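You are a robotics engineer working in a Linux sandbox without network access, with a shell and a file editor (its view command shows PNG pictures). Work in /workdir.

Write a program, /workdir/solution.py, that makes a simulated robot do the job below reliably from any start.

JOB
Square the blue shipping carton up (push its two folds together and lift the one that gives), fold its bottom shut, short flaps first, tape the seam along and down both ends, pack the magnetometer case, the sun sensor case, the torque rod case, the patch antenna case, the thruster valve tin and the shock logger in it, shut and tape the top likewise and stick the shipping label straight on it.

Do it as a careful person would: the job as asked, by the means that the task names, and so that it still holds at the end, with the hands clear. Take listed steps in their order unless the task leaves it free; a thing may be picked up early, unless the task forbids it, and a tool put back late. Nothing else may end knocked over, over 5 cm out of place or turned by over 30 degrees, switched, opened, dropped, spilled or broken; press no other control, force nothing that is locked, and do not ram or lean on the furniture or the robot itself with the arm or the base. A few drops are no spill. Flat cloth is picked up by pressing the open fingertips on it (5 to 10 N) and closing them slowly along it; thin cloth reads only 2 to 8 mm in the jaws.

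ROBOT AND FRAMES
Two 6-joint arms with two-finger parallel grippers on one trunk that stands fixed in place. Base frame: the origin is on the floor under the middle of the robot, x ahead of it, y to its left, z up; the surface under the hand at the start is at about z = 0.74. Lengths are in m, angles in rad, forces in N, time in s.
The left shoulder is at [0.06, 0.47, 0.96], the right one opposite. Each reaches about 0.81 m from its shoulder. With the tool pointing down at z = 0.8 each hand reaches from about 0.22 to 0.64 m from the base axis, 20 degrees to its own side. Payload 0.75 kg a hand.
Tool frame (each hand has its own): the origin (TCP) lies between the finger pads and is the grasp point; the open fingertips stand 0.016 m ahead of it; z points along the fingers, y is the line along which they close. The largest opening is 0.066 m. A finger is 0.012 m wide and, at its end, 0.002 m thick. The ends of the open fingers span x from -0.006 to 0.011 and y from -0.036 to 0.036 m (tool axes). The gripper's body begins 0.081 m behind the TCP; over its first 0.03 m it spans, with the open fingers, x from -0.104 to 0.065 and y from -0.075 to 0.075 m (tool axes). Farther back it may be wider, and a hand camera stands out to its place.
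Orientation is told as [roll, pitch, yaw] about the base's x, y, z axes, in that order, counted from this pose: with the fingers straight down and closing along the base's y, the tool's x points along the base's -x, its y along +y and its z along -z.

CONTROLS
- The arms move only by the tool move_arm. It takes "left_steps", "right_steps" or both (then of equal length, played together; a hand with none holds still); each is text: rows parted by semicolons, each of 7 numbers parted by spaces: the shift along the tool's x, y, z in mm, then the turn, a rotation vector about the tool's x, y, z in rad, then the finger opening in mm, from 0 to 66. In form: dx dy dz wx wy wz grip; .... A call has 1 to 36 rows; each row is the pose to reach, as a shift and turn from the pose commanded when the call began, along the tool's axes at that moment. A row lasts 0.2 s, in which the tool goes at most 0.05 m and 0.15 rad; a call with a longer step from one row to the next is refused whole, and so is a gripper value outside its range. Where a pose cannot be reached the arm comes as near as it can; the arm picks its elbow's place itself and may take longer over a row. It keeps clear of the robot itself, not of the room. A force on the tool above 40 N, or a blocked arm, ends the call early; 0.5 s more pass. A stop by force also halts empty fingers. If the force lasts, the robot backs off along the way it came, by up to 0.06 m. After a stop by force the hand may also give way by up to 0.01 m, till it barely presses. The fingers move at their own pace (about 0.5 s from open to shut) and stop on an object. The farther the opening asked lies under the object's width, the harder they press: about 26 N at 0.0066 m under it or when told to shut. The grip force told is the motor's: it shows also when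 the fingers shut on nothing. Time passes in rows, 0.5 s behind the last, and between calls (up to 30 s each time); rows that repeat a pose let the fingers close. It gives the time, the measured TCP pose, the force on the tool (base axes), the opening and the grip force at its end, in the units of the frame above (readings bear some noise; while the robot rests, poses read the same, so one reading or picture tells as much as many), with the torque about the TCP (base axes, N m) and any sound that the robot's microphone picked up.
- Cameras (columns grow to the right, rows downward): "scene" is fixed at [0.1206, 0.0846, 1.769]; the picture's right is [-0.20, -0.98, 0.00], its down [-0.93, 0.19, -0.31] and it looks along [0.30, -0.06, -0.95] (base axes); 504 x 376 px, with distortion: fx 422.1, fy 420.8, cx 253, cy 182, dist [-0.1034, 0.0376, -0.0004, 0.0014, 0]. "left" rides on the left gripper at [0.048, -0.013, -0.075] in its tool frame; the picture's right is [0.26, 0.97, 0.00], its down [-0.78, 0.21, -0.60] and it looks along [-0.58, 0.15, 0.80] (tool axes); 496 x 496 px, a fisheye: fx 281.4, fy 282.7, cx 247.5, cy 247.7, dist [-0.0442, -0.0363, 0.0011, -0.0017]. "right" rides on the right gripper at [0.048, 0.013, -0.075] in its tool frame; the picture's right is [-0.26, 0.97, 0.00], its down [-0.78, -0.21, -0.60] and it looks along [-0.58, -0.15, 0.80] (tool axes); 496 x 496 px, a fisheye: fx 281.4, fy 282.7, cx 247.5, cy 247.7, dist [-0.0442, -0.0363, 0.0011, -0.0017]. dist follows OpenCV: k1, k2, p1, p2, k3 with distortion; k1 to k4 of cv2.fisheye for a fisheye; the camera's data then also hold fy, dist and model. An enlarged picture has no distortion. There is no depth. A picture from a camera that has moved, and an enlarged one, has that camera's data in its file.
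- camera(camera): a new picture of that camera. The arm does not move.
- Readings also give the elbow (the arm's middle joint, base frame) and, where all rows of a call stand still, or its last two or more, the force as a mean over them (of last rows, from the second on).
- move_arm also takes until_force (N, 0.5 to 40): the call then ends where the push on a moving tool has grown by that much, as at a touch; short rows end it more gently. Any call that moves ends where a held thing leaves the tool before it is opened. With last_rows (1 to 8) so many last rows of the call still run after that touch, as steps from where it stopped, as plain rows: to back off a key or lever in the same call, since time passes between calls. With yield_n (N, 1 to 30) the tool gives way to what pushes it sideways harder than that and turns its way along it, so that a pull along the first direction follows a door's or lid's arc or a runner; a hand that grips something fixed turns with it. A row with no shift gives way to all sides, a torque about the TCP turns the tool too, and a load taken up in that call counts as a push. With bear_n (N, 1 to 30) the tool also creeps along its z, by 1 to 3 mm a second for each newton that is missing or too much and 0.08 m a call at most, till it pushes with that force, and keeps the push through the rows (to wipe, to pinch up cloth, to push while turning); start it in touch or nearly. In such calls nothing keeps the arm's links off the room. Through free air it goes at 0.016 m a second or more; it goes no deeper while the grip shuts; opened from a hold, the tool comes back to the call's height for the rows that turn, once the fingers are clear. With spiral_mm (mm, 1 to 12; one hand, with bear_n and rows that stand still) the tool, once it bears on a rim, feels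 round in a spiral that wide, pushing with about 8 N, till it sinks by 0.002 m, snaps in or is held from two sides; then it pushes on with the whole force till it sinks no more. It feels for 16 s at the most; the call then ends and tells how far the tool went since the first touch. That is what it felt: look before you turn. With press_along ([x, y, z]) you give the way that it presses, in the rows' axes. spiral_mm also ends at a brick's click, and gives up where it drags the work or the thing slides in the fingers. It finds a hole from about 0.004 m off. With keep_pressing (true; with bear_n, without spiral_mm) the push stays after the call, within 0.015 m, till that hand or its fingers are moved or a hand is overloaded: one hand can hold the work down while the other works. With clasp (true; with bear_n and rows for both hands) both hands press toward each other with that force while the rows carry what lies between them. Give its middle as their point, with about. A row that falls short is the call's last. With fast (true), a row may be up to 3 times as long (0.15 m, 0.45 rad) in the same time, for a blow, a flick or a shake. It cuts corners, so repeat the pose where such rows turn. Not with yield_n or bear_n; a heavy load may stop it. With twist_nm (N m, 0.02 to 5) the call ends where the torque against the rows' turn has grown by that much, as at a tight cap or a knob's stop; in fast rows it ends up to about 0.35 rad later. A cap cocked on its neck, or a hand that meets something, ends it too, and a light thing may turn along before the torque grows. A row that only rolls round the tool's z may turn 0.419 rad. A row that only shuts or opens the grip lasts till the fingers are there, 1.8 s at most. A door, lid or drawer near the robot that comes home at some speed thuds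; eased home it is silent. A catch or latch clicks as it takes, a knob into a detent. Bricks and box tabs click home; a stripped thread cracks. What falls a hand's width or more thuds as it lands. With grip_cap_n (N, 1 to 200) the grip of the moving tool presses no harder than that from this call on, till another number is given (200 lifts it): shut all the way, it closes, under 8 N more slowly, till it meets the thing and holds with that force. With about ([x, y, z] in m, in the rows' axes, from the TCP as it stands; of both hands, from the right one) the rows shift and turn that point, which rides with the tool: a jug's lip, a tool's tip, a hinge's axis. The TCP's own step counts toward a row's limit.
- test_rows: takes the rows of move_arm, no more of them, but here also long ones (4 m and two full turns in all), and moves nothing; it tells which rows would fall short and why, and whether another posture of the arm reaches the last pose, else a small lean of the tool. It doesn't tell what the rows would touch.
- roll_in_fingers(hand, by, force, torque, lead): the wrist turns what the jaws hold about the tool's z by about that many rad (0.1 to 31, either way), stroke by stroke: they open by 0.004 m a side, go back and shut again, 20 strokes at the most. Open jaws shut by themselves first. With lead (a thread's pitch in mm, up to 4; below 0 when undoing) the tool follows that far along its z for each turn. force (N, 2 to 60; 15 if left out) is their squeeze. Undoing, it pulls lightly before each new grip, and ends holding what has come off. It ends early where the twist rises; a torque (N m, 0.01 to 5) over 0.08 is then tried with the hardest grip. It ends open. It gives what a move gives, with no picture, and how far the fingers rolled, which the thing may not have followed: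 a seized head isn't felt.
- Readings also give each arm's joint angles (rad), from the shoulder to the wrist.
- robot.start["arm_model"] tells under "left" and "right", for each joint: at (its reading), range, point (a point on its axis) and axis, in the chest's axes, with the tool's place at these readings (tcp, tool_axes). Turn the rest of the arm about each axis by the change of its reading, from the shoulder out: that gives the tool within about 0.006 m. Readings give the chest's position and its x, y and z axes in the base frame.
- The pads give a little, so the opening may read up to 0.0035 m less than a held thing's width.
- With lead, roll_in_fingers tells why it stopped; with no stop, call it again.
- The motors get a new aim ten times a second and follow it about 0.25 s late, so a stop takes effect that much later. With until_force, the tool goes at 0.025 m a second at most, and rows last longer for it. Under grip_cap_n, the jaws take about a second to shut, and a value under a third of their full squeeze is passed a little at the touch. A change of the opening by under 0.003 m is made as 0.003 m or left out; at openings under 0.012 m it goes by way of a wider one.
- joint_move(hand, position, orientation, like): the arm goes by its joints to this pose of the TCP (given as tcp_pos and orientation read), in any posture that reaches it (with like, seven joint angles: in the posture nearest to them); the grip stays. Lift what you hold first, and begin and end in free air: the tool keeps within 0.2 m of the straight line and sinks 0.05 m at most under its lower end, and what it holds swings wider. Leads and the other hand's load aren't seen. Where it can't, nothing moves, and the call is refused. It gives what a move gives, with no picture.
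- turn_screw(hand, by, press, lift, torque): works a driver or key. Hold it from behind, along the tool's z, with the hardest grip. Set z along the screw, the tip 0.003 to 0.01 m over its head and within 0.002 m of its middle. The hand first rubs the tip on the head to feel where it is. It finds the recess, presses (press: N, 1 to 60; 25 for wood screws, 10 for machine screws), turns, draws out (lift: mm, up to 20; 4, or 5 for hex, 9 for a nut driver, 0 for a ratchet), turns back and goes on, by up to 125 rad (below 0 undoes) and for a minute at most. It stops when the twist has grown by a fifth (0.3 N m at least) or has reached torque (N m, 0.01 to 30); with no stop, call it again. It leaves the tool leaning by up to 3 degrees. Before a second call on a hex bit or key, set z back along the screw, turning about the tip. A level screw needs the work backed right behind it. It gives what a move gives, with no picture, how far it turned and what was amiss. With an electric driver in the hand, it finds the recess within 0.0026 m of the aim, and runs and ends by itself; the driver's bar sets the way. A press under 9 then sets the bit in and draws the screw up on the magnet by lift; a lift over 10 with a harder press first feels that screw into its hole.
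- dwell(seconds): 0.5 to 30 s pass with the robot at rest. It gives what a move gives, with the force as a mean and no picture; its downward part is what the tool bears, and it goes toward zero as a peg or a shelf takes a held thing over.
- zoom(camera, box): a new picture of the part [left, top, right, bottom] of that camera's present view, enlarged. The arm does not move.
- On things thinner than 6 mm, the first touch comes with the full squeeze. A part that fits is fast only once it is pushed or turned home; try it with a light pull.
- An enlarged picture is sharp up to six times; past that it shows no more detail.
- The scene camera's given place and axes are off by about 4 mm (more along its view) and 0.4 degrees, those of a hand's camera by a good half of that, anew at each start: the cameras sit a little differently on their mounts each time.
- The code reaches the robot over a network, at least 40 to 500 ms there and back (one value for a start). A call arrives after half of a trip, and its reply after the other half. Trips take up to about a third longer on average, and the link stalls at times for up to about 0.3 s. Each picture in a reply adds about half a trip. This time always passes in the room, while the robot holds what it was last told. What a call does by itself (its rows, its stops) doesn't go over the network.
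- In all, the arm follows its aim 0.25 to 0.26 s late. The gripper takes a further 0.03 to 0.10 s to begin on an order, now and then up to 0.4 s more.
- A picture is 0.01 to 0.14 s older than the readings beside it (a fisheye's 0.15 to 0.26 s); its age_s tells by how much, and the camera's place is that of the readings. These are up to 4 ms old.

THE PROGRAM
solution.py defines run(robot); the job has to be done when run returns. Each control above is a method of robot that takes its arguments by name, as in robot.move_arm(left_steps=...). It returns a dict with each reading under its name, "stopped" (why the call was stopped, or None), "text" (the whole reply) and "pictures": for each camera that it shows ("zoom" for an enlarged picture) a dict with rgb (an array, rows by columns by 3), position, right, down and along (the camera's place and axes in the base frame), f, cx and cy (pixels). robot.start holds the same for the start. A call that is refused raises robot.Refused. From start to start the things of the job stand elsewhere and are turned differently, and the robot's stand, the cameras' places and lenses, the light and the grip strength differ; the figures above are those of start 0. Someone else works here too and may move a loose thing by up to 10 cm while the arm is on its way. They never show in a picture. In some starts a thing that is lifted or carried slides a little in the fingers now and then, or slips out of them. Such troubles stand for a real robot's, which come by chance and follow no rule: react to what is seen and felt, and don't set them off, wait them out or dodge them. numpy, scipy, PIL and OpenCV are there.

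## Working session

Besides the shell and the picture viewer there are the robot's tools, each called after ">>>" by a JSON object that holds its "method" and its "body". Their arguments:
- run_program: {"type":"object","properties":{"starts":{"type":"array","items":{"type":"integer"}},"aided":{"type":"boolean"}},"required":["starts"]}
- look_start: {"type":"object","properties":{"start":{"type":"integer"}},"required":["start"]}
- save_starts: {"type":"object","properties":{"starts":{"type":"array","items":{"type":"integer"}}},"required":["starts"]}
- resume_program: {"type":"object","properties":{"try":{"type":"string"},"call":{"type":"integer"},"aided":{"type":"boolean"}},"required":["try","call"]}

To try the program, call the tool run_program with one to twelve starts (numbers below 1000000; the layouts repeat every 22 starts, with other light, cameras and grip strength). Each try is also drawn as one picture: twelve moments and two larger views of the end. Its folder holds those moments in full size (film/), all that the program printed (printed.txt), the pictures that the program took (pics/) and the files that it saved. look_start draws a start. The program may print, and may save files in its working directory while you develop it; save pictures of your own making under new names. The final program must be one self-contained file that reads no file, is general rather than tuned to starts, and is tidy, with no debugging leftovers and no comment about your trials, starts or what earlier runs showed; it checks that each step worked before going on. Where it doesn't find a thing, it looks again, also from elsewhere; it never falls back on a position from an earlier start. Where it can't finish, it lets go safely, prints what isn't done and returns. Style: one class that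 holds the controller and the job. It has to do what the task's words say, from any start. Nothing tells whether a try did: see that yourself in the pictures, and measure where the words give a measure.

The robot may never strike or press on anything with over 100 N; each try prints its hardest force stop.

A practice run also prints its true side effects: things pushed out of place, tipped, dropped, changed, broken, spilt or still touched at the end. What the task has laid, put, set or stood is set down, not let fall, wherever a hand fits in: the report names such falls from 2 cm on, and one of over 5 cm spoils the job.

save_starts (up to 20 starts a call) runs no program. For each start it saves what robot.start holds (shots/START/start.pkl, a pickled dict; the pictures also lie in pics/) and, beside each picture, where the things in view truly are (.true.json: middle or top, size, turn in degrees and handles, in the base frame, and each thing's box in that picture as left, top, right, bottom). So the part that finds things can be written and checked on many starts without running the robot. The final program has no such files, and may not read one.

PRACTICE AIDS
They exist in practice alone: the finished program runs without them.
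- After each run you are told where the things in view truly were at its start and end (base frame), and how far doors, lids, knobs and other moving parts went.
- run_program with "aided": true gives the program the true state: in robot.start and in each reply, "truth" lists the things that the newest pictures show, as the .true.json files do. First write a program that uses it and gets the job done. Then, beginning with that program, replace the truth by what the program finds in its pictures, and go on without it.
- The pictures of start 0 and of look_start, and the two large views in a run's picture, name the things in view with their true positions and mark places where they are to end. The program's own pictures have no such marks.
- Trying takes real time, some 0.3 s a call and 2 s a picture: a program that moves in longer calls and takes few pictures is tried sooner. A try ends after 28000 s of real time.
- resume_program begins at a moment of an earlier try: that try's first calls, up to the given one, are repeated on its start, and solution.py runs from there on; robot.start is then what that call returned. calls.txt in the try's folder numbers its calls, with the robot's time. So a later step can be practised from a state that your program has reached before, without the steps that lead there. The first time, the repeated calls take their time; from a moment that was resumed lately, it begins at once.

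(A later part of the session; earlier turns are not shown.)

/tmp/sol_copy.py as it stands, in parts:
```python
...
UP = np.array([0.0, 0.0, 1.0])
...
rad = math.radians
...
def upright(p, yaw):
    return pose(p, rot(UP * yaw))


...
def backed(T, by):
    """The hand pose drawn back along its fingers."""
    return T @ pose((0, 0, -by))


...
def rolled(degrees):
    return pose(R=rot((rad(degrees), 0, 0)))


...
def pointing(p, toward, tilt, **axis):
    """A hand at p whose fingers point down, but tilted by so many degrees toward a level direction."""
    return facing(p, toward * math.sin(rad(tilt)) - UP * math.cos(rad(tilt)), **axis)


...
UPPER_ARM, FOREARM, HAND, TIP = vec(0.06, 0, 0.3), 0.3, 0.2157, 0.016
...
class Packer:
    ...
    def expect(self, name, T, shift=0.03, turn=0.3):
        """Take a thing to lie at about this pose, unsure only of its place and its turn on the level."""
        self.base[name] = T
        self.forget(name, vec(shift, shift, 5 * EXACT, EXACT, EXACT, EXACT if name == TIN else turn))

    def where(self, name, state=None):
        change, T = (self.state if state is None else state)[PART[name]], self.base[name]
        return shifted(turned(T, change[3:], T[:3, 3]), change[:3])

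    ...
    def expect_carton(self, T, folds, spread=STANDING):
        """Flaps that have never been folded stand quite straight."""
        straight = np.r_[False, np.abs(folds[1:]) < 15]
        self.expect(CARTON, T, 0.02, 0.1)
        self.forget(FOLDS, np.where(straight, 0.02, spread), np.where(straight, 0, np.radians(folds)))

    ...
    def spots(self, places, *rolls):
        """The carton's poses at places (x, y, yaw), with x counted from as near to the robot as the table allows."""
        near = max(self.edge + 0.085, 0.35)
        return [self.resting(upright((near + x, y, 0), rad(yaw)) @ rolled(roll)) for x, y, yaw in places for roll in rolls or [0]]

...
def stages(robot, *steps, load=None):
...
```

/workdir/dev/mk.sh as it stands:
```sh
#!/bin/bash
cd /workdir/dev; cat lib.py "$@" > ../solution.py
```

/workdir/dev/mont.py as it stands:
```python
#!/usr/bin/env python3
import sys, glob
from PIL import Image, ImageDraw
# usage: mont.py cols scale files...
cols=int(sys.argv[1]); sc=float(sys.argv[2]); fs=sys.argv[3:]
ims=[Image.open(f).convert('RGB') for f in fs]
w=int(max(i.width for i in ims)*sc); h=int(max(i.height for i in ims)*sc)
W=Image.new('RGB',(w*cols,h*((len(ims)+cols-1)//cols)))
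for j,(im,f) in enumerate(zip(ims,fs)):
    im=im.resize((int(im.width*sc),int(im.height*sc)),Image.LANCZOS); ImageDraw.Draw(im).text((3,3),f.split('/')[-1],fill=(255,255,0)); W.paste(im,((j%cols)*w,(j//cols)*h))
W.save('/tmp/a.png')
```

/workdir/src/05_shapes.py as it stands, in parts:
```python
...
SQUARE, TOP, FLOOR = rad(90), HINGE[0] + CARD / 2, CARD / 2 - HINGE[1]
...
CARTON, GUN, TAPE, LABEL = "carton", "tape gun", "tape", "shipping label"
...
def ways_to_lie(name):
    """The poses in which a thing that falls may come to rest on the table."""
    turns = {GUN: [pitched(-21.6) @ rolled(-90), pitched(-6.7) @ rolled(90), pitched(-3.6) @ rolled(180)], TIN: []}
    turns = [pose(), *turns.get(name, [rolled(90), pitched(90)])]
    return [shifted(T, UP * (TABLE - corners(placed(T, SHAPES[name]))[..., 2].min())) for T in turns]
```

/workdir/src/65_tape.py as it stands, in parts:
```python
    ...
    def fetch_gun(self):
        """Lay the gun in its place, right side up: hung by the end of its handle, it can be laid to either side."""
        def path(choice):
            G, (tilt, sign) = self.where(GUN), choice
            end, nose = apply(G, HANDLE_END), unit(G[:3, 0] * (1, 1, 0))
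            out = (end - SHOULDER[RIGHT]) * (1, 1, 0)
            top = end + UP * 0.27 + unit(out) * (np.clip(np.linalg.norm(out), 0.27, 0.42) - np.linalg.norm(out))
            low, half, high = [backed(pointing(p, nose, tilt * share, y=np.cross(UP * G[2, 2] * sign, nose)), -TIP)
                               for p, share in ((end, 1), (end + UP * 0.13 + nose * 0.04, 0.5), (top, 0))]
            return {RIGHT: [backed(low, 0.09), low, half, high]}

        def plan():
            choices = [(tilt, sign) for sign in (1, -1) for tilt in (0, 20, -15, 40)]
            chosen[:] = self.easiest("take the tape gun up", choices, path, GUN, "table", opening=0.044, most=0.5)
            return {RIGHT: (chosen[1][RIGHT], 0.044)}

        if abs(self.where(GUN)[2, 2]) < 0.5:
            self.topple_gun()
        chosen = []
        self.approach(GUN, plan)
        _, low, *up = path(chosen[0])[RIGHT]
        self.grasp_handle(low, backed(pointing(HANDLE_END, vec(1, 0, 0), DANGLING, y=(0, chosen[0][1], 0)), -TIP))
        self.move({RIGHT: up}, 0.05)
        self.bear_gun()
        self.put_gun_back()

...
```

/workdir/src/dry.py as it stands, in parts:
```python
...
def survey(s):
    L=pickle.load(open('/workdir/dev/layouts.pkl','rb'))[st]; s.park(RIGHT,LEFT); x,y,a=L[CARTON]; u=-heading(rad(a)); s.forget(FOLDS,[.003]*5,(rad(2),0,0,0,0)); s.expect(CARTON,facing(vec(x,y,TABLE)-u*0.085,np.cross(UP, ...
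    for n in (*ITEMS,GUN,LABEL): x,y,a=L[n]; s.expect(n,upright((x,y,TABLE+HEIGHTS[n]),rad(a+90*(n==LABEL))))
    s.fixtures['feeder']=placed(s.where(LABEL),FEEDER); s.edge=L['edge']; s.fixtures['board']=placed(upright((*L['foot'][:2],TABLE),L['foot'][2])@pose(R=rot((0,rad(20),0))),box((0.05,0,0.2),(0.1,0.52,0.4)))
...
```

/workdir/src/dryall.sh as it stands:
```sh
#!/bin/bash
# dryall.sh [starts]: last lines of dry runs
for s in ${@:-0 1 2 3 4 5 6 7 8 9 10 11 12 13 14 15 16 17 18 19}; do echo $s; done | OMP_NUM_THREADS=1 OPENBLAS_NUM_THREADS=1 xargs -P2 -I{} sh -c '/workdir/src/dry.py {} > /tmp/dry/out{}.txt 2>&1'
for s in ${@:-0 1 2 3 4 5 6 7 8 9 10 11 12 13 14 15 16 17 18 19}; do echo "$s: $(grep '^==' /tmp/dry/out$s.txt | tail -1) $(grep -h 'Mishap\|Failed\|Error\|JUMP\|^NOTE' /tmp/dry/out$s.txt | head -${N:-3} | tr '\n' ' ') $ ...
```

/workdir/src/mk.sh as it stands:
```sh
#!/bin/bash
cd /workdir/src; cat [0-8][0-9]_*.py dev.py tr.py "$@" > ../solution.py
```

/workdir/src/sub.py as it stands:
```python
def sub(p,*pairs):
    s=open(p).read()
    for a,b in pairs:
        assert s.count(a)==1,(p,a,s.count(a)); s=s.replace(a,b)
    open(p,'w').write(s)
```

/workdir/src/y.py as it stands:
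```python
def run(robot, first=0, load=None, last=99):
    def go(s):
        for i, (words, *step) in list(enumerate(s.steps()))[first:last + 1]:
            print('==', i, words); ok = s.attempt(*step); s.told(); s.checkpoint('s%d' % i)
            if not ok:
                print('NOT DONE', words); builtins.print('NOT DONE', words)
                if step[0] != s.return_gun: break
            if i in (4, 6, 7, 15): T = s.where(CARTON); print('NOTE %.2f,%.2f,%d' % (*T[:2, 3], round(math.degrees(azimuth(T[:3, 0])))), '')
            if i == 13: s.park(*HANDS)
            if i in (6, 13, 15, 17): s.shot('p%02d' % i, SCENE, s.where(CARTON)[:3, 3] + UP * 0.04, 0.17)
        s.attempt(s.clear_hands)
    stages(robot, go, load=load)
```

>>> {"method": "run_program", "body": {"starts": [0,4,5,11,2], "aided": true}}

```text
start 0: the program ran to its end; ended at 944 s after 754 calls; force stops 0; side effects: none; picture: runs/110_start0/film.png
truly, at the start (base frame, m): blue shipping carton middle [0.391, -0.018, 0.742], turned -96.0 degrees; magnetometer case middle [0.532, 0.235, 0.754], turned -41.0 degrees; blue shipping carton inside top [0.346, -0.013, 0.828], turned -96.0 degrees; sun sensor case middle [0.585, 0.082, 0.753], turned 87.0 degrees; torque rod case middle [0.401, 0.359, 0.754], turned -23.0 degrees; patch antenna case middle [0.442, 0.157, 0.751], turned 100.0 degrees; thruster valve tin middle [0.304, 0.316, 0.756], turned 8.0 degrees; shock logger middle [0.334, 0.212, 0.75], turned 44.0 degrees; shipping label middle [0.658, -0.363, 0.815], turned -92.0 degrees; blue shipping carton left wall middle [0.394, 0.017, 0.749], turned to 2.0 degrees (shut 90.0, open 0.0); blue shipping carton left top flap middle [0.484, 0.008, 0.749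], turned to 0.0 degrees (shut 90.0, open 0.0); blue shipping carton left bottom flap middle [0.305, 0.026, 0.749], turned to 0.0 degrees (shut 90.0, open 0.0); blue shipping carton back bottom flap middle [0.28, -0.177, 0.752], turned to 0.0 degrees (shut 90.0, open 0.0); blue shipping carton front bottom flap middle [0.297, -0.008, 0.742], turned to 0.0 degrees (shut 90.0, open 0.0); blue shipping carton back wall middle [0.374, -0.187, 0.752], turned to 178.0 degrees (shut 90.0, open 0.0); blue shipping carton front top flap middle [0.484, -0.027, 0.742], turned to 0.0 degrees (shut 90.0, open 0.0)
truly, at the end (base frame, m): blue shipping carton middle [0.391, -0.017, 0.746], turned -96.0 degrees; magnetometer case middle [0.532, 0.235, 0.754], turned -41.0 degrees; blue shipping carton inside top [0.346, -0.016, 0.832], turned -96.0 degrees; sun sensor case middle [0.585, 0.082, 0.753], turned 87.0 degrees; torque rod case middle [0.401, 0.359, 0.754], turned -23.0 degrees; patch antenna case middle [0.442, 0.157, 0.751], turned 100.0 degrees; thruster valve tin middle [0.304, 0.316, 0.756], turned 8.0 degrees; shock logger middle [0.334, 0.212, 0.75], turned 44.0 degrees; shipping label middle [0.658, -0.363, 0.815], turned -92.0 degrees; red tape gun middle [0.285, -0.377, 0.767], turned 59.0 degrees
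truly, parts that move: blue shipping carton left wall turns from 90 (shut) to 0 (open) degrees: 2 at the start, 2 to 2 on the way, 2 at the end; blue shipping carton left top flap turns from 90 (shut) to 0 (open) degrees: 0 at the start, 0 to 0 on the way, 0 at the end; blue shipping carton left bottom flap turns from 90 (shut) to 0 (open) degrees: 0 at the start, 0 to 0 on the way, 0 at the end; blue shipping carton back bottom flap turns from 90 (shut) to 0 (open) degrees: 0 at the start, 0 to 0.1 on the way, 0.1 at the end; blue shipping carton front bottom flap turns from 90 (shut) to 0 (open) degrees: 0 at the start, 0 to 0 on the way, 0 at the end; blue shipping carton back wall turns from 90 (shut) to 0 (open) degrees: 178 at the start, 178 to 178 on the way, 178 at the end; blue shipping carton front top flap turns from 90 (shut) to 0 (open) degrees: 0 at the start, -0.1 to 0 on the way, -0.1 at the end; blue shipping carton back top flap turns from 90 (shut) to 0 (open) degrees: 0 at the start, 0 to 0.1 on the way, 0.1 at the end

start 4: the program ran to its end; ended at 116 s after 76 calls; force stops 0; side effects: none; picture: runs/110_start4/film.png
truly, at the start (base frame, m): blue shipping carton middle [0.355, 0.014, 0.742], turned -77.0 degrees; magnetometer case middle [0.452, 0.347, 0.754], turned 130.0 degrees; blue shipping carton inside top [0.311, 0.004, 0.828], turned -77.0 degrees; sun sensor case middle [0.295, 0.361, 0.753], turned -83.0 degrees; torque rod case middle [0.651, 0.191, 0.754], turned -94.0 degrees; patch antenna case middle [0.435, 0.251, 0.751], turned -99.0 degrees; thruster valve tin middle [0.584, 0.301, 0.756], turned -6.0 degrees; shock logger middle [0.367, 0.467, 0.75], turned 113.0 degrees; shipping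 label middle [0.728, -0.36, 0.815], turned -74.0 degrees; blue shipping carton left wall middle [0.347, 0.048, 0.749], turned to 2.0 degrees (shut 90.0, open 0.0); blue shipping carton back wall middle [0.392, -0.152, 0.752], turned to 178.0 degrees (shut 90.0, open 0.0); blue shipping carton front bottom flap middle [0.263, -0.007, 0.742], turned to 0.0 degrees (shut 90.0, open 0.0); blue shipping carton left bottom flap middle [0.259, 0.028, 0.749], turned to 0.0 degrees (shut 90.0, open 0.0); blue shipping carton back bottom flap middle [0.301, -0.173, 0.752], turned to 0.0 degrees (shut 90.0, open 0.0); blue shipping carton front top flap middle [0.446, 0.034, 0.742], turned to 0.0 degrees (shut 90.0, open 0.0); blue shipping carton left top flap middle [0.435, 0.068, 0.749], turned to 0.0 degrees (shut 90.0, open 0.0)
truly, at the end (base frame, m): blue shipping carton middle [0.348, 0.025, 0.743], turned -74.0 degrees; magnetometer case middle [0.452, 0.347, 0.754], turned 130.0 degrees; blue shipping carton inside top [0.306, 0.012, 0.83], turned -74.0 degrees; sun sensor case middle [0.295, 0.361, 0.753], turned -83.0 degrees; torque rod case middle [0.651, 0.191, 0.754], turned -94.0 degrees; patch antenna case middle [0.435, 0.251, 0.751], turned -99.0 degrees; thruster valve tin middle [0.584, 0.301, 0.756], turned -6.0 degrees; shock logger middle [0.367, 0.467, 0.75], turned 113.0 degrees; shipping label middle [0.728, -0.36, 0.815], turned -74.0 degrees; red tape gun middle [0.373, -0.326, 0.769], turned -122.0 degrees
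truly, parts that move: blue shipping carton left wall turns from 90 (shut) to 0 (open) degrees: 2 at the start, 2 to 2 on the way, 2 at the end; blue shipping carton back wall turns from 90 (shut) to 0 (open) degrees: 178 at the start, 178 to 178 on the way, 178 at the end; blue shipping carton front bottom flap turns from 90 (shut) to 0 (open) degrees: 0 at the start, 0 to 0 on the way, 0 at the end; blue shipping carton left bottom flap turns from 90 (shut) to 0 (open) degrees: 0 at the start, 0 to 0 on the way, 0 at the end; blue shipping carton back bottom flap turns from 90 (shut) to 0 (open) degrees: 0 at the start, 0 to 0 on the way, 0 at the end; blue shipping carton front top flap turns from 90 (shut) to 0 (open) degrees: 0 at the start, 0 to 0 on the way, 0 at the end; blue shipping carton left top flap turns from 90 (shut) to 0 (open) degrees: 0 at the start, 0 to 0 on the way, 0 at the end; blue shipping carton back top flap turns from 90 (shut) to 0 (open) degrees: 0 at the start, 0 to 0 on the way, 0 at the end

start 5: the program ran to its end; ended at 683 s after 357 calls; force stops 0; side effects: none; picture: runs/110_start5/film.png
truly, at the start (base frame, m): blue shipping carton middle [0.358, 0.023, 0.742], turned -89.0 degrees; magnetometer case middle [0.479, 0.206, 0.754], turned -82.0 degrees; blue shipping carton inside top [0.314, 0.022, 0.828], turned -89.0 degrees; sun sensor case middle [0.447, 0.36, 0.753], turned 106.0 degrees; torque rod case middle [0.589, 0.177, 0.754], turned -20.0 degrees; patch antenna case middle [0.486, 0.456, 0.751], turned 139.0 degrees; thruster valve tin middle [0.39, 0.237, 0.756], turned 4.0 degrees; shock logger middle [0.347, 0.336, 0.75], turned 145.0 degrees; shipping label middle [0.727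, -0.324, 0.815], turned -91.0 degrees; blue shipping carton back wall middle [0.362, -0.147, 0.752], turned to 178.0 degrees (shut 90.0, open 0.0); blue shipping carton back bottom flap middle [0.268, -0.149, 0.752], turned to 0.0 degrees (shut 90.0, open 0.0); blue shipping carton left wall middle [0.357, 0.058, 0.749], turned to 2.0 degrees (shut 90.0, open 0.0); blue shipping carton front bottom flap middle [0.264, 0.021, 0.742], turned to 0.0 degrees (shut 90.0, open 0.0); blue shipping carton back top flap middle [0.456, -0.145, 0.752], turned to 0.0 degrees (shut 90.0, open 0.0); blue shipping carton left bottom flap middle [0.267, 0.056, 0.749], turned to 0.0 degrees (shut 90.0, open 0.0); blue shipping carton front top flap middle [0.452, 0.025, 0.742], turned to 0.0 degrees (shut 90.0, open 0.0)
truly, at the end (base frame, m): blue shipping carton middle [0.369, 0.034, 0.742], turned -91.0 degrees; magnetometer case middle [0.479, 0.206, 0.754], turned -82.0 degrees; blue shipping carton inside top [0.325, 0.034, 0.829], turned -91.0 degrees; sun sensor case middle [0.447, 0.36, 0.753], turned 106.0 degrees; torque rod case middle [0.589, 0.177, 0.754], turned -20.0 degrees; patch antenna case middle [0.486, 0.456, 0.751], turned 139.0 degrees; thruster valve tin middle [0.39, 0.237, 0.756], turned 4.0 degrees; shock logger middle [0.347, 0.336, 0.75], turned 145.0 degrees; shipping label middle [0.727, -0.324, 0.815], turned -91.0 degrees
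truly, parts that move: blue shipping carton back wall turns from 90 (shut) to 0 (open) degrees: 178 at the start, 178 to 178 on the way, 178 at the end; blue shipping carton back bottom flap turns from 90 (shut) to 0 (open) degrees: 0 at the start, 0 to 0.4 on the way, 0.4 at the end; blue shipping carton left wall turns from 90 (shut) to 0 (open) degrees: 2 at the start, 2 to 2 on the way, 2 at the end; blue shipping carton front bottom flap turns from 90 (shut) to 0 (open) degrees: 0 at the start, -0.1 to 0.2 on the way, -0.1 at the end; blue shipping carton back top flap turns from 90 (shut) to 0 (open) degrees: 0 at the start, 0 to 0.5 on the way, 0.4 at the end; blue shipping carton left bottom flap turns from 90 (shut) to 0 (open) degrees: 0 at the start, 0 to 0.2 on the way, 0.2 at the end; blue shipping carton front top flap turns from 90 (shut) to 0 (open) degrees: 0 at the start, 0 to 0 on the way, 0 at the end; blue shipping carton left top flap turns from 90 (shut) to 0 (open) degrees: 0 at the start, 0 to 0.3 on the way, 0.3 at the end

start 11: the program ran to its end; ended at 422 s after 190 calls; force stops 0; side effects: none; picture: runs/110_start11/film.png
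truly, at the start (base frame, m): blue shipping carton middle [0.359, 0.024, 0.742], turned -90.0 degrees; magnetometer case middle [0.535, 0.258, 0.754], turned 8.0 degrees; blue shipping carton inside top [0.315, 0.024, 0.828], turned -90.0 degrees; sun sensor case middle [0.304, 0.269, 0.753], turned 49.0 degrees; torque rod case middle [0.592, 0.075, 0.754], turned -15.0 degrees; patch antenna case middle [0.317, 0.369, 0.751], turned -156.0 degrees; thruster valve tin middle [0.58, 0.157, 0.756], turned 120.0 degrees; shock logger middle [0.412, 0.257, 0.75], turned 60.0 degrees; shipping label middle [0.75, -0.35, 0.815], turned -60.0 degrees; blue shipping carton back bottom flap middle [0.265, -0.146, 0.752], turned to 0.0 degrees (shut 90.0, open 0.0); blue shipping carton front bottom flap middle [0.265, 0.024, 0.742], turned to 0.0 degrees (shut 90.0, open 0.0); blue shipping carton left bottom flap middle [0.269, 0.059, 0.749], turned to 0.0 degrees (shut 90.0, open 0.0); blue shipping carton back wall middle [0.359, -0.146, 0.752], turned to 178.0 degrees (shut 90.0, open 0.0); blue shipping carton left wall middle [0.359, 0.059, 0.749], turned to 2.0 degrees (shut 90.0, open 0.0); blue shipping carton left top flap middle [0.449, 0.059, 0.749], turned to 0.0 degrees (shut 90.0, open 0.0); blue shipping carton back top flap middle [0.453, -0.146, 0.752], turned to 0.0 degrees (shut 90.0, open 0.0)
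truly, at the end (base frame, m): blue shipping carton middle [0.359, 0.024, 0.742], turned -90.0 degrees; magnetometer case middle [0.535, 0.258, 0.754], turned 8.0 degrees; blue shipping carton inside top [0.315, 0.024, 0.828], turned -90.0 degrees; sun sensor case middle [0.304, 0.269, 0.753], turned 49.0 degrees; torque rod case middle [0.592, 0.075, 0.754], turned -15.0 degrees; patch antenna case middle [0.317, 0.369, 0.751], turned -156.0 degrees; thruster valve tin middle [0.58, 0.157, 0.756], turned 120.0 degrees; shock logger middle [0.412, 0.257, 0.75], turned 60.0 degrees; shipping label middle [0.75, -0.35, 0.815], turned -60.0 degrees
truly, parts that move: blue shipping carton back bottom flap turns from 90 (shut) to 0 (open) degrees: 0 at the start, 0 to 0 on the way, 0 at the end; blue shipping carton front bottom flap turns from 90 (shut) to 0 (open) degrees: 0 at the start, 0 to 0 on the way, 0 at the end; blue shipping carton left bottom flap turns from 90 (shut) to 0 (open) degrees: 0 at the start, 0 to 0 on the way, 0 at the end; blue shipping carton back wall turns from 90 (shut) to 0 (open) degrees: 178 at the start, 178 to 178 on the way, 178 at the end; blue shipping carton left wall turns from 90 (shut) to 0 (open) degrees: 2 at the start, 2 to 2 on the way, 2 at the end; blue shipping carton left top flap turns from 90 (shut) to 0 (open) degrees: 0 at the start, 0 to 0 on the way, 0 at the end; blue shipping carton back top flap turns from 90 (shut) to 0 (open) degrees: 0 at the start, 0 to 0 on the way, 0 at the end; blue shipping carton front top flap turns from 90 (shut) to 0 (open) degrees: 0 at the start, 0 to 0 on the way, 0 at the end

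start 2: the program ran to its end; ended at 426 s after 186 calls; force stops 0; side effects: none; picture: runs/110_start2/film.png
truly, at the start (base frame, m): blue shipping carton middle [0.418, 0.073, 0.742], turned -103.0 degrees; magnetometer case middle [0.372, 0.307, 0.754], turned 64.0 degrees; blue shipping carton inside top [0.374, 0.083, 0.828], turned -103.0 degrees; sun sensor case middle [0.615, 0.26, 0.753], turned -177.0 degrees; torque rod case middle [0.668, 0.43, 0.754], turned -19.0 degrees; patch antenna case middle [0.534, 0.288, 0.751], turned 175.0 degrees; thruster valve tin middle [0.454, 0.323, 0.756], turned -95.0 degrees; shock logger middle [0.411, 0.509, 0.75], turned -163.0 degrees; shipping label middle [0.696, -0.345, 0.815], turned -66.0 degrees; blue shipping carton back bottom flap middle [0.288, -0.072, 0.752], turned to 0.0 degrees (shut 90.0, open 0.0); blue shipping carton back wall middle [0.38, -0.093, 0.752], turned to 178.0 degrees (shut 90.0, open 0.0); blue shipping carton front bottom flap middle [0.326, 0.094, 0.742], turned to 0.0 degrees (shut 90.0, open 0.0); blue shipping carton left bottom flap middle [0.338, 0.127, 0.749], turned to 0.0 degrees (shut 90.0, open 0.0); blue shipping carton back top flap middle [0.471, -0.114, 0.752], turned to 0.0 degrees (shut 90.0, open 0.0); blue shipping carton left wall middle [0.426, 0.107, 0.749], turned to 2.0 degrees (shut 90.0, open 0.0); blue shipping carton front top flap middle [0.509, 0.052, 0.742], turned to 0.0 degrees (shut 90.0, open 0.0)
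truly, at the end (base frame, m): blue shipping carton middle [0.418, 0.073, 0.742], turned -103.0 degrees; magnetometer case middle [0.372, 0.307, 0.754], turned 64.0 degrees; blue shipping carton inside top [0.374, 0.083, 0.828], turned -103.0 degrees; sun sensor case middle [0.615, 0.26, 0.753], turned -177.0 degrees; torque rod case middle [0.668, 0.43, 0.754], turned -19.0 degrees; patch antenna case middle [0.534, 0.288, 0.751], turned 175.0 degrees; thruster valve tin middle [0.454, 0.323, 0.756], turned -95.0 degrees; shock logger middle [0.411, 0.509, 0.75], turned -163.0 degrees; shipping label middle [0.696, -0.345, 0.815], turned -66.0 degrees
truly, parts that move: blue shipping carton back bottom flap turns from 90 (shut) to 0 (open) degrees: 0 at the start, 0 to 0 on the way, 0 at the end; blue shipping carton back wall turns from 90 (shut) to 0 (open) degrees: 178 at the start, 178 to 178 on the way, 178 at the end; blue shipping carton front bottom flap turns from 90 (shut) to 0 (open) degrees: 0 at the start, 0 to 0 on the way, 0 at the end; blue shipping carton left bottom flap turns from 90 (shut) to 0 (open) degrees: 0 at the start, 0 to 0 on the way, 0 at the end; blue shipping carton back top flap turns from 90 (shut) to 0 (open) degrees: 0 at the start, 0 to 0 on the way, 0 at the end; blue shipping carton left wall turns from 90 (shut) to 0 (open) degrees: 2 at the start, 2 to 2 on the way, 2 at the end; blue shipping carton front top flap turns from 90 (shut) to 0 (open) degrees: 0 at the start, 0 to 0 on the way, 0 at the end; blue shipping carton left top flap turns from 90 (shut) to 0 (open) degrees: 0 at the start, 0 to 0 on the way, 0 at the end
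```

```bash
cd /workdir/runs; for d in 110_start*; do echo "#### $d"; grep -h "PLAN\|RESULT\|Mishap\|cleared\|first\|Error\|easiest lay\|easiest take" $d/log.txt | sed 's/truth.*gun/gun/' | cut -c1-110 | uniq | head -40; done
```

```text
#### 110_start0
first gun [0.417, -0.404, 0.769] 27.0 0
PLAN {'n': 0, 'which': 0, 'at': 3}
Mishap: the tape gun slipped out of the right hand.
cleared gun [0.285, -0.374, 0.801] 48.0 153
Mishap: the tape gun is nowhere to be seen.
cleared gun [0.287, -0.375, 0.8] 49.0 153
Mishap: the tape gun is nowhere to be seen.
cleared gun [0.288, -0.375, 0.8] 50.0 154
Mishap: the tape gun is nowhere to be seen.
cleared gun [0.29, -0.376, 0.799] 51.0 154
Mishap: the tape gun is nowhere to be seen.
cleared gun [0.291, -0.377, 0.799] 51.0 155
Mishap: the tape gun is nowhere to be seen.
cleared gun [0.292, -0.377, 0.798] 52.0 155
Mishap: there is no room to take the tape gun up.
RESULT False False
cleared gun [0.285, -0.377, 0.767] 59.0 176
#### 110_start11
first gun [0.485, -0.346, 0.769] 2.0 0
PLAN {'n': 0, 'which': 0, 'at': 7}
Mishap: the tape gun slipped out of the right hand.
cleared gun [0.466, -0.389, 0.769] 24.0 0
  easiest take the tape gun up [0, 1] {'r': (1.0, [0.1, 0.1, 2.1, 0.0, 0.9, -0.3])}
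RESULT True True
cleared gun [0.47, -0.345, 0.769] 3.0 0
PLAN {'n': 0, 'which': 1, 'at': 2}
Mishap: the tape gun slipped out of the right hand.
cleared gun [0.408, -0.384, 0.789] 10.0 90
  easiest lay the tape gun flat [0, 0, -1] {'r': (1.0, [0.2, 0.2, 1.8, 0.0, 1.2, -0.0])}
  easiest take the tape gun up [0, 1] {'r': (1.0, [0.1, -0.0, 2.4, 0.0, 0.8, 0.1])}
RESULT True True
cleared gun [0.469, -0.346, 0.769] 2.0 0
PLAN {'n': 0, 'which': 0, 'at': 7}
Mishap: the tape gun slipped out of the right hand.
cleared gun [0.463, -0.396, 0.769] 10.0 0
  easiest take the tape gun up [0, 1] {'r': (1.0, [0.1, 0.1, 2.2, 0.0, 0.9, -0.0])}
RESULT True True
cleared gun [0.47, -0.346, 0.769] 2.0 0
#### 110_start2
first gun [0.442, -0.338, 0.769] 5.0 0
PLAN {'n': 0, 'which': 0, 'at': 6}
Mishap: the tape gun slipped out of the right hand.
cleared gun [0.421, -0.404, 0.769] 17.0 0
  easiest take the tape gun up [0, 1] {'r': (1.0, [0.1, 0.0, 2.3, 0.0, 0.8, -0.2])}
RESULT True True
cleared gun [0.425, -0.337, 0.769] 6.0 0
PLAN {'n': 0, 'which': 1, 'at': 7}
Mishap: the tape gun slipped out of the right hand.
cleared gun [0.434, -0.411, 0.769] 29.0 0
  easiest take the tape gun up [0, 1] {'r': (0.99, [-0.0, 0.1, 2.2, 0.0, 0.9, -0.5])}
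RESULT True True
cleared gun [0.418, -0.339, 0.769] 5.0 0
PLAN {'n': 0, 'which': 0, 'at': 6}
Mishap: the tape gun slipped out of the right hand.
cleared gun [0.419, -0.394, 0.769] 14.0 0
  easiest take the tape gun up [0, 1] {'r': (1.0, [0.1, 0.0, 2.3, 0.0, 0.8, -0.1])}
RESULT True True
cleared gun [0.42, -0.338, 0.769] 5.0 0
#### 110_start4
first gun [0.474, -0.369, 0.769] -8.0 0
PLAN {'n': 0, 'which': 0, 'at': 5}
Mishap: the tape gun slipped out of the right hand.
cleared gun [0.373, -0.326, 0.769] -122.0 0
Mishap: there is no room to take the tape gun up.
cleared gun [0.373, -0.326, 0.769] -122.0 0
Mishap: there is no room to take the tape gun up.
cleared gun [0.373, -0.326, 0.769] -122.0 0
Mishap: there is no room to take the tape gun up.
cleared gun [0.373, -0.326, 0.769] -122.0 0
Mishap: there is no room to take the tape gun up.
cleared gun [0.373, -0.326, 0.769] -122.0 0
Mishap: there is no room to take the tape gun up.
cleared gun [0.373, -0.326, 0.769] -122.0 0
Mishap: there is no room to take the tape gun up.
RESULT False False
cleared gun [0.373, -0.326, 0.769] -122.0 0
#### 110_start5
first gun [0.456, -0.417, 0.769] -11.0 0
PLAN {'n': 0, 'which': 0, 'at': 5}
Mishap: the tape gun slipped out of the right hand.
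cleared gun [0.464, -0.386, 0.767] -105.0 176
  easiest take the tape gun up [0, 1] {'r': (0.99, [0.4, 0.6, 1.5, 0.0, 1.1, -1.0])}
RESULT True True
cleared gun [0.445, -0.415, 0.769] -10.0 0
PLAN {'n': 0, 'which': 1, 'at': 6}
Mishap: the tape gun slipped out of the right hand.
cleared gun [0.282, -0.416, 0.769] -76.0 0
  easiest take the tape gun up [0, 1] {'r': (0.74, [0.6, -0.1, 2.5, 0.0, 0.8, 1.9])}
RESULT True True
cleared gun [0.438, -0.416, 0.769] -12.0 0
PLAN {'n': 0, 'which': 0, 'at': 5}
Mishap: the tape gun slipped out of the right hand.
cleared gun [0.529, -0.27, 0.769] -63.0 180
  easiest take the tape gun up [-15, 1] {'r': (0.98, [0.4, 0.8, 1.1, 0.3, 1.3, -1.7])}
RESULT True True
cleared gun [0.445, -0.415, 0.769] -11.0 0
```

```bash
cd /workdir/src; cat > dropdry2.py <<'E'
def run(robot):
    def go(s):
        s.survey(); s.lower_flaps = SQUARE; s.expect_carton(s.spots([(0, -0.1, 145)])[0], [90] * 5)
        s.gun_place = s.where(GUN); k, x, y, a = eval(os.environ['CASE'])
        s.expect(GUN, upright((x, y, 0), rad(a)) @ ways_to_lie(GUN)[k]); s.fetch_gun()
    stages(robot, go)
E
./mk.sh dropdry2.py; CASE="0,0.373,-0.326,-122" WHAT=tape WHYS=1 WHY=8 ./dry.py 4 | cut -c1-220 | head -12;  CASE="3,0.285,-0.377,59" WHAT=tape WHYS=1 WHY=8 ./dry.py 0 | cut -c1-220 | head -12; cd ../runs/110_start0; python3 /workdir/dev/mont.py 2 1 $(ls g*.png | head -1) $(ls ../110_start4/g*.png | head -1)
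```

```text
== go
   why [0, 1] right {'room': (0.34), 'reach': (0.11), 'bend': (0.75), 'gap': ((-0.012), 'carton', 1)} || {'room': 9, 'reach': 9, 'bend': 9, 'gap': (9, ''), 'lost': 0}
   why [-15, 1] right {'room': (0.34), 'reach': (0.11), 'bend': (0.42), 'gap': ((-0.012), 'carton', 1)} || {'room': (0.13), 'reach': (0.242), 'bend': (0.42), 'gap': ((-0.012), 'carton', 1), 'lost': 2}
   why [0, -1] right {'room': (0.65), 'reach': (0.11), 'bend': (0.75), 'gap': ((-0.012), 'carton', 1)} || {'room': 9, 'reach': 9, 'bend': 9, 'gap': (9, ''), 'lost': 0}
   why [-15, -1] right {'room': (0.65), 'reach': (0.11), 'bend': (0.42), 'gap': ((-0.012), 'carton', 1)} || {'room': (0.13), 'reach': (0.242), 'bend': (0.42), 'gap': ((-0.012), 'carton', 1), 'lost': 2}
Traceback (most recent call last):
  File "<string>", line 2291, in stages
  File "<string>", line 2354, in go
  File "<string>", line 1660, in fetch_gun
  File "<string>", line 1117, in approach
  File "<string>", line 1654, in plan
  File "<string>", line 2309, in easiest_dev
== go
  easiest take the tape gun up [-15, 1] {'r': (0.11, [0.4, -0.1, 2.5, -0.2, 1.0, 2.7])}
  easiest reach the tape gun T {'r': (1.0, [0.0, 0.0, 2.3, -0.0, 0.8, -0.4])}
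dry end 0 58.1
```

View /tmp/a.png

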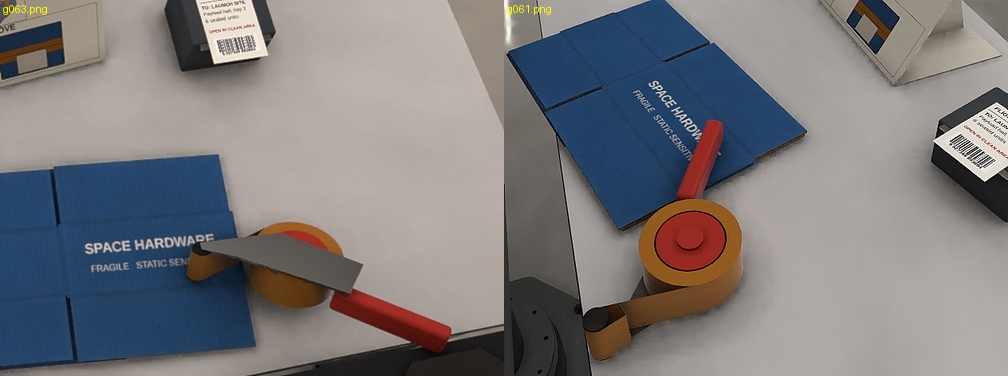

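```bash
cd /workdir/src; python3 - <<'E'
from sub import sub
sub('65_tape.py',
('''            G, (tilt, sign) = self.where(GUN), choice
''', '''            G, (sign, tilt, roll) = self.where(GUN), choice
'''),
('''            low, half, high = [backed(pointing(p, nose, tilt * share, y=np.cross(UP * G[2, 2] * sign, nose)), -TIP)
                               for p, share in ((end, 1), (end + UP * 0.13 + nose * 0.04, 0.5), (top, 0))]
''', '''            low, half, high = [backed(pointing(p, nose, tilt * share, y=G[:3, 1] * sign) @ rolled(roll * share), -TIP)
                               for p, share in ((end, 1), (end + UP * 0.13 + nose * 0.04, 0.5), (top, 0))]
'''),
('''[(tilt, sign) for sign in (1, -1) for tilt in (0, 20, -15, 40)]''', '''[(sign, tilt, roll) for roll in (0, 15, -15) for sign in (1, -1) for tilt in (0, 20, -15, 40, -30)]'''),
('y=(0, chosen[0][1], 0)', 'y=(0, chosen[0][0], 0)'))
E
./mk.sh dropdry.py; cp ../solution.py /tmp/sol_copy.py; for s in 1 4; do SEED=$s SOL=/tmp/sol_copy.py ./dry.py $s > /tmp/o$s.txt 2>&1 & done; wait; cat /tmp/o1.txt /tmp/o4.txt | grep "CASE\|Error\|JUMP\|line" | grep -vc ok$; ./mk.sh y.py; cp ../solution.py /tmp/sol_copy.py; SOL=/tmp/sol_copy.py N=6 timeout 500 ./dryall.sh 1 2 2>&1 | tail
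```

```text
0
1: == 17 see that the label is straight NOTE 0.35,0.00,90  NOTE 0.35,-0.16,135  NOTE 0.35,0.04,90  NOTE 0.35,-0.10,145   dry end 1 1245.2
2: == 17 see that the label is straight NOTE 0.35,0.00,90  NOTE 0.32,-0.10,145  NOTE 0.35,0.00,90  NOTE 0.35,-0.10,145   dry end 2 1179.4
```

>>> {"method": "run_program", "body": {"starts": [66,67,68,69,70,71,72,73,74,76,77,78], "aided": true}}

```text
start 66: the program ran to its end; ended at 1523 s after 578 calls; force stops 1, the hardest at 44 N; side effects: none; picture: runs/111_start66/film.png
truly, at the start (base frame, m): magnetometer case middle [0.532, 0.235, 0.754], turned -41.0 degrees; blue shipping carton inside top [0.346, -0.013, 0.828], turned -96.0 degrees; sun sensor case middle [0.585, 0.082, 0.753], turned 87.0 degrees; torque rod case middle [0.401, 0.359, 0.754], turned -23.0 degrees; patch antenna case middle [0.442, 0.158, 0.751], turned 100.0 degrees; thruster valve tin middle [0.303, 0.316, 0.756], turned 8.0 degrees; shock logger middle [0.333, 0.212, 0.75], turned 44.0 degrees; shipping label middle [0.658, -0.362, 0.815], turned -92.0 degrees; blue shipping carton left wall middle [0.394, 0.017, 0.749], turned to 2.0 degrees (shut 90.0, open 0.0); blue shipping carton front bottom flap middle [0.297, -0.008, 0.742], turned to 0.0 degrees (shut 90.0, open 0.0); blue shipping carton left bottom flap middle [0.305, 0.026, 0.749], turned to 0.0 degrees (shut 90.0, open 0.0); blue shipping carton back wall middle [0.374, -0.187, 0.752], turned to 178.0 degrees (shut 90.0, open 0.0); blue shipping carton back bottom flap middle [0.28, -0.177, 0.752], turned to 0.0 degrees (shut 90.0, open 0.0); blue shipping carton front top flap middle [0.484, -0.027, 0.742], turned to 0.0 degrees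 (shut 90.0, open 0.0); blue shipping carton left top flap middle [0.483, 0.009, 0.749], turned to 0.0 degrees (shut 90.0, open 0.0); blue shipping carton back top flap middle [0.467, -0.196, 0.752], turned to 0.0 degrees (shut 90.0, open 0.0)
truly, at the end (base frame, m): blue shipping carton middle [0.396, -0.028, 0.792], turned -31.0 degrees; magnetometer case middle [0.433, -0.108, 0.761], turned 146.0 degrees; blue shipping carton inside top [0.352, -0.103, 0.748], turned -31.0 degrees; sun sensor case middle [0.362, -0.065, 0.758], turned 148.0 degrees; torque rod case middle [0.387, -0.163, 0.761], turned 153.0 degrees; patch antenna case middle [0.302, -0.026, 0.758], turned 65.0 degrees; thruster valve tin middle [0.32, -0.127, 0.761], turned 64.0 degrees; shock logger middle [0.267, -0.087, 0.757], turned -29.0 degrees; shipping label middle [0.328, -0.133, 0.845], turned 59.0 degrees
truly, parts that move: blue shipping carton left wall turns from 90 (shut) to 0 (open) degrees: 2 at the start, 2 to 92.1 on the way, 90.9 at the end; blue shipping carton front bottom flap turns from 90 (shut) to 0 (open) degrees: 0 at the start, 0 to 90.3 on the way, 90 at the end; blue shipping carton left bottom flap turns from 90 (shut) to 0 (open) degrees: 0 at the start, 0 to 149.5 on the way, 89.7 at the end; blue shipping carton back wall turns from 90 (shut) to 0 (open) degrees: 178 at the start, 45 to 178 on the way, 89.1 at the end; blue shipping carton back bottom flap turns from 90 (shut) to 0 (open) degrees: 0 at the start, -0.9 to 90.3 on the way, 90 at the end; blue shipping carton front top flap turns from 90 (shut) to 0 (open) degrees: 0 at the start, -0.7 to 90.3 on the way, 90 at the end; blue shipping carton left top flap turns from 90 (shut) to 0 (open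) degrees: 0 at the start, 0 to 143.6 on the way, 89.7 at the end; blue shipping carton back top flap turns from 90 (shut) to 0 (open) degrees: 0 at the start, -0.6 to 90.3 on the way, 89.9 at the end

start 67: the program ran to its end; ended at 1456 s after 558 calls; force stops 0; side effects: none; picture: runs/111_start67/film.png
truly, at the start (base frame, m): blue shipping carton middle [0.402, -0.063, 0.742], turned -87.0 degrees; magnetometer case middle [0.589, 0.076, 0.754], turned 91.0 degrees; blue shipping carton inside top [0.357, -0.066, 0.828], turned -87.0 degrees; sun sensor case middle [0.314, 0.209, 0.753], turned -7.0 degrees; torque rod case middle [0.447, 0.349, 0.754], turned 2.0 degrees; patch antenna case middle [0.415, 0.176, 0.751], turned 110.0 degrees; thruster valve tin middle [0.501, 0.227, 0.756], turned -138.0 degrees; shock logger middle [0.319, 0.351, 0.75], turned 152.0 degrees; shipping label middle [0.68, -0.469, 0.815], turned -72.0 degrees; blue shipping carton left wall middle [0.4, -0.028, 0.749], turned to 2.0 degrees (shut 90.0, open 0.0); blue shipping carton left bottom flap middle [0.31, -0.034, 0.749], turned to 0.0 degrees (shut 90.0, open 0.0); blue shipping carton left top flap middle [0.49, -0.023, 0.749], turned to 0.0 degrees (shut 90.0, open 0.0); blue shipping carton front bottom flap middle [0.308, -0.069, 0.742], turned to 0.0 degrees (shut 90.0, open 0.0); blue shipping carton front top flap middle [0.496, -0.058, 0.742], turned to 0.0 degrees (shut 90.0, open 0.0); blue shipping carton back bottom flap middle [0.318, -0.238, 0.752], turned to 0.0 degrees (shut 90.0, open 0.0); blue shipping carton back wall middle [0.412, -0.233, 0.752], turned to 178.0 degrees (shut 90.0, open 0.0)
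truly, at the end (base frame, m): blue shipping carton middle [0.393, -0.022, 0.792], turned -32.0 degrees; magnetometer case middle [0.427, -0.102, 0.761], turned 147.0 degrees; blue shipping carton inside top [0.348, -0.096, 0.748], turned -32.0 degrees; sun sensor case middle [0.362, -0.054, 0.758], turned 149.0 degrees; torque rod case middle [0.381, -0.156, 0.761], turned 155.0 degrees; patch antenna case middle [0.296, -0.019, 0.758], turned -25.0 degrees; thruster valve tin middle [0.314, -0.121, 0.761], turned -78.0 degrees; shock logger middle [0.261, -0.082, 0.757], turned 143.0 degrees; shipping label middle [0.328, -0.127, 0.845], turned 58.0 degrees; red tape gun middle [0.435, -0.492, 0.769], turned 22.0 degrees
truly, parts that move: blue shipping carton left wall turns from 90 (shut) to 0 (open) degrees: 2 at the start, 2 to 92.1 on the way, 90.7 at the end; blue shipping carton left bottom flap turns from 90 (shut) to 0 (open) degrees: 0 at the start, 0 to 150.9 on the way, 89.7 at the end; blue shipping carton left top flap turns from 90 (shut) to 0 (open) degrees: 0 at the start, 0 to 143.6 on the way, 89.9 at the end; blue shipping carton front bottom flap turns from 90 (shut) to 0 (open) degrees: 0 at the start, 0 to 90.3 on the way, 90 at the end; blue shipping carton front top flap turns from 90 (shut) to 0 (open) degrees: 0 at the start, -0.4 to 90.3 on the way, 90.2 at the end; blue shipping carton back bottom flap turns from 90 (shut) to 0 (open) degrees: 0 at the start, -0.1 to 90.4 on the way, 90 at the end; blue shipping carton back wall turns from 90 (shut) to 0 (open) degrees: 178 at the start, 45 to 178 on the way, 89.3 at the end; blue shipping carton back top flap turns from 90 (shut) to 0 (open) degrees: 0 at the start, -1.4 to 90.3 on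 the way, 89.9 at the end

start 68: the program ran to its end; ended at 1395 s after 522 calls; force stops 0; side effects: none; picture: runs/111_start68/film.png
truly, at the start (base frame, m): magnetometer case middle [0.372, 0.307, 0.754], turned 64.0 degrees; blue shipping carton inside top [0.374, 0.082, 0.828], turned -103.0 degrees; sun sensor case middle [0.615, 0.26, 0.753], turned -177.0 degrees; torque rod case middle [0.668, 0.43, 0.754], turned -19.0 degrees; patch antenna case middle [0.534, 0.287, 0.751], turned 175.0 degrees; thruster valve tin middle [0.454, 0.323, 0.756], turned -95.0 degrees; shock logger middle [0.411, 0.509, 0.75], turned -163.0 degrees; shipping label middle [0.696, -0.346, 0.815], turned -66.0 degrees; blue shipping carton back wall middle [0.38, -0.093, 0.752], turned to 178.0 degrees (shut 90.0, open 0.0); blue shipping carton back bottom flap middle [0.288, -0.072, 0.752], turned to 0.0 degrees (shut 90.0, open 0.0); blue shipping carton front bottom flap middle [0.326, 0.093, 0.742], turned to 0.0 degrees (shut 90.0, open 0.0); blue shipping carton left wall middle [0.426, 0.107, 0.749], turned to 2.0 degrees (shut 90.0, open 0.0); blue shipping carton left bottom flap middle [0.338, 0.127, 0.749], turned to 0.0 degrees (shut 90.0, open 0.0); blue shipping carton back top flap middle [0.471, -0.114, 0.752], turned to 0.0 degrees (shut 90.0, open 0.0); blue shipping carton front top flap middle [0.509, 0.052, 0.742], turned to 0.0 degrees (shut 90.0, open 0.0); blue shipping carton left top flap middle [0.513, 0.087, 0.749], turned to 0.0 degrees (shut 90.0, open 0.0)
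truly, at the end (base frame, m): blue shipping carton middle [0.396, -0.022, 0.792], turned -31.0 degrees; magnetometer case middle [0.434, -0.105, 0.761], turned 145.0 degrees; blue shipping carton inside top [0.351, -0.096, 0.748], turned -31.0 degrees; sun sensor case middle [0.367, -0.058, 0.758], turned 148.0 degrees; torque rod case middle [0.387, -0.157, 0.761], turned -29.0 degrees; patch antenna case middle [0.302, -0.021, 0.758], turned -115.0 degrees; thruster valve tin middle [0.32, -0.122, 0.759], turned -41.0 degrees; shock logger middle [0.267, -0.082, 0.757], turned 150.0 degrees; shipping label middle [0.328, -0.129, 0.845], turned 59.0 degrees
truly, parts that move: blue shipping carton back wall turns from 90 (shut) to 0 (open) degrees: 178 at the start, 45 to 178 on the way, 89.3 at the end; blue shipping carton back bottom flap turns from 90 (shut) to 0 (open) degrees: 0 at the start, -0.8 to 90.3 on the way, 90 at the end; blue shipping carton front bottom flap turns from 90 (shut) to 0 (open) degrees: 0 at the start, -0.1 to 90.3 on the way, 90 at the end; blue shipping carton left wall turns from 90 (shut) to 0 (open) degrees: 2 at the start, 2 to 92.1 on the way, 90.7 at the end; blue shipping carton left bottom flap turns from 90 (shut) to 0 (open) degrees: 0 at the start, 0 to 148.9 on the way, 89.7 at the end; blue shipping carton back top flap turns from 90 (shut) to 0 (open) degrees: 0 at the start, -2 to 90.3 on the way, 90 at the end; blue shipping carton front top flap turns from 90 (shut) to 0 (open) degrees: 0 at the start, -0.2 to 90.3 on the way, 90.2 at the end; blue shipping carton left top flap turns from 90 (shut) to 0 (open) degrees: 0 at the start, 0 to 143.6 on the way, 89.9 at the end

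start 69: the program ran to its end; ended at 1621 s after 583 calls; force stops 0; side effects: none; picture: runs/111_start69/film.png
truly, at the start (base frame, m): blue shipping carton middle [0.47, 0.005, 0.742], turned -90.0 degrees; magnetometer case middle [0.64, 0.16, 0.754], turned -96.0 degrees; blue shipping carton inside top [0.425, 0.005, 0.828], turned -90.0 degrees; sun sensor case middle [0.371, 0.182, 0.753], turned 133.0 degrees; torque rod case middle [0.575, 0.305, 0.754], turned 88.0 degrees; patch antenna case middle [0.5, 0.313, 0.751], turned -145.0 degrees; thruster valve tin middle [0.651, 0.271, 0.756], turned 103.0 degrees; shock logger middle [0.383, 0.393, 0.75], turned -32.0 degrees; shipping label middle [0.735, -0.4, 0.815], turned -90.0 degrees; blue shipping carton back bottom flap middle [0.376, -0.165, 0.752], turned to 0.0 degrees (shut 90.0, open 0.0); blue shipping carton front bottom flap middle [0.376, 0.005, 0.742], turned to 0.0 degrees (shut 90.0, open 0.0); blue shipping carton back wall middle [0.47, -0.165, 0.752], turned to 178.0 degrees (shut 90.0, open 0.0); blue shipping carton left bottom flap middle [0.38, 0.04, 0.749], turned to 0.0 degrees (shut 90.0, open 0.0); blue shipping carton left wall middle [0.47, 0.04, 0.749], turned to 2.0 degrees (shut 90.0, open 0.0); blue shipping carton back top flap middle [0.564, -0.165, 0.752], turned to 0.0 degrees (shut 90.0, open 0.0); blue shipping carton front top flap middle [0.564, 0.005, 0.742], turned to 0.0 degrees (shut 90.0, open 0.0)
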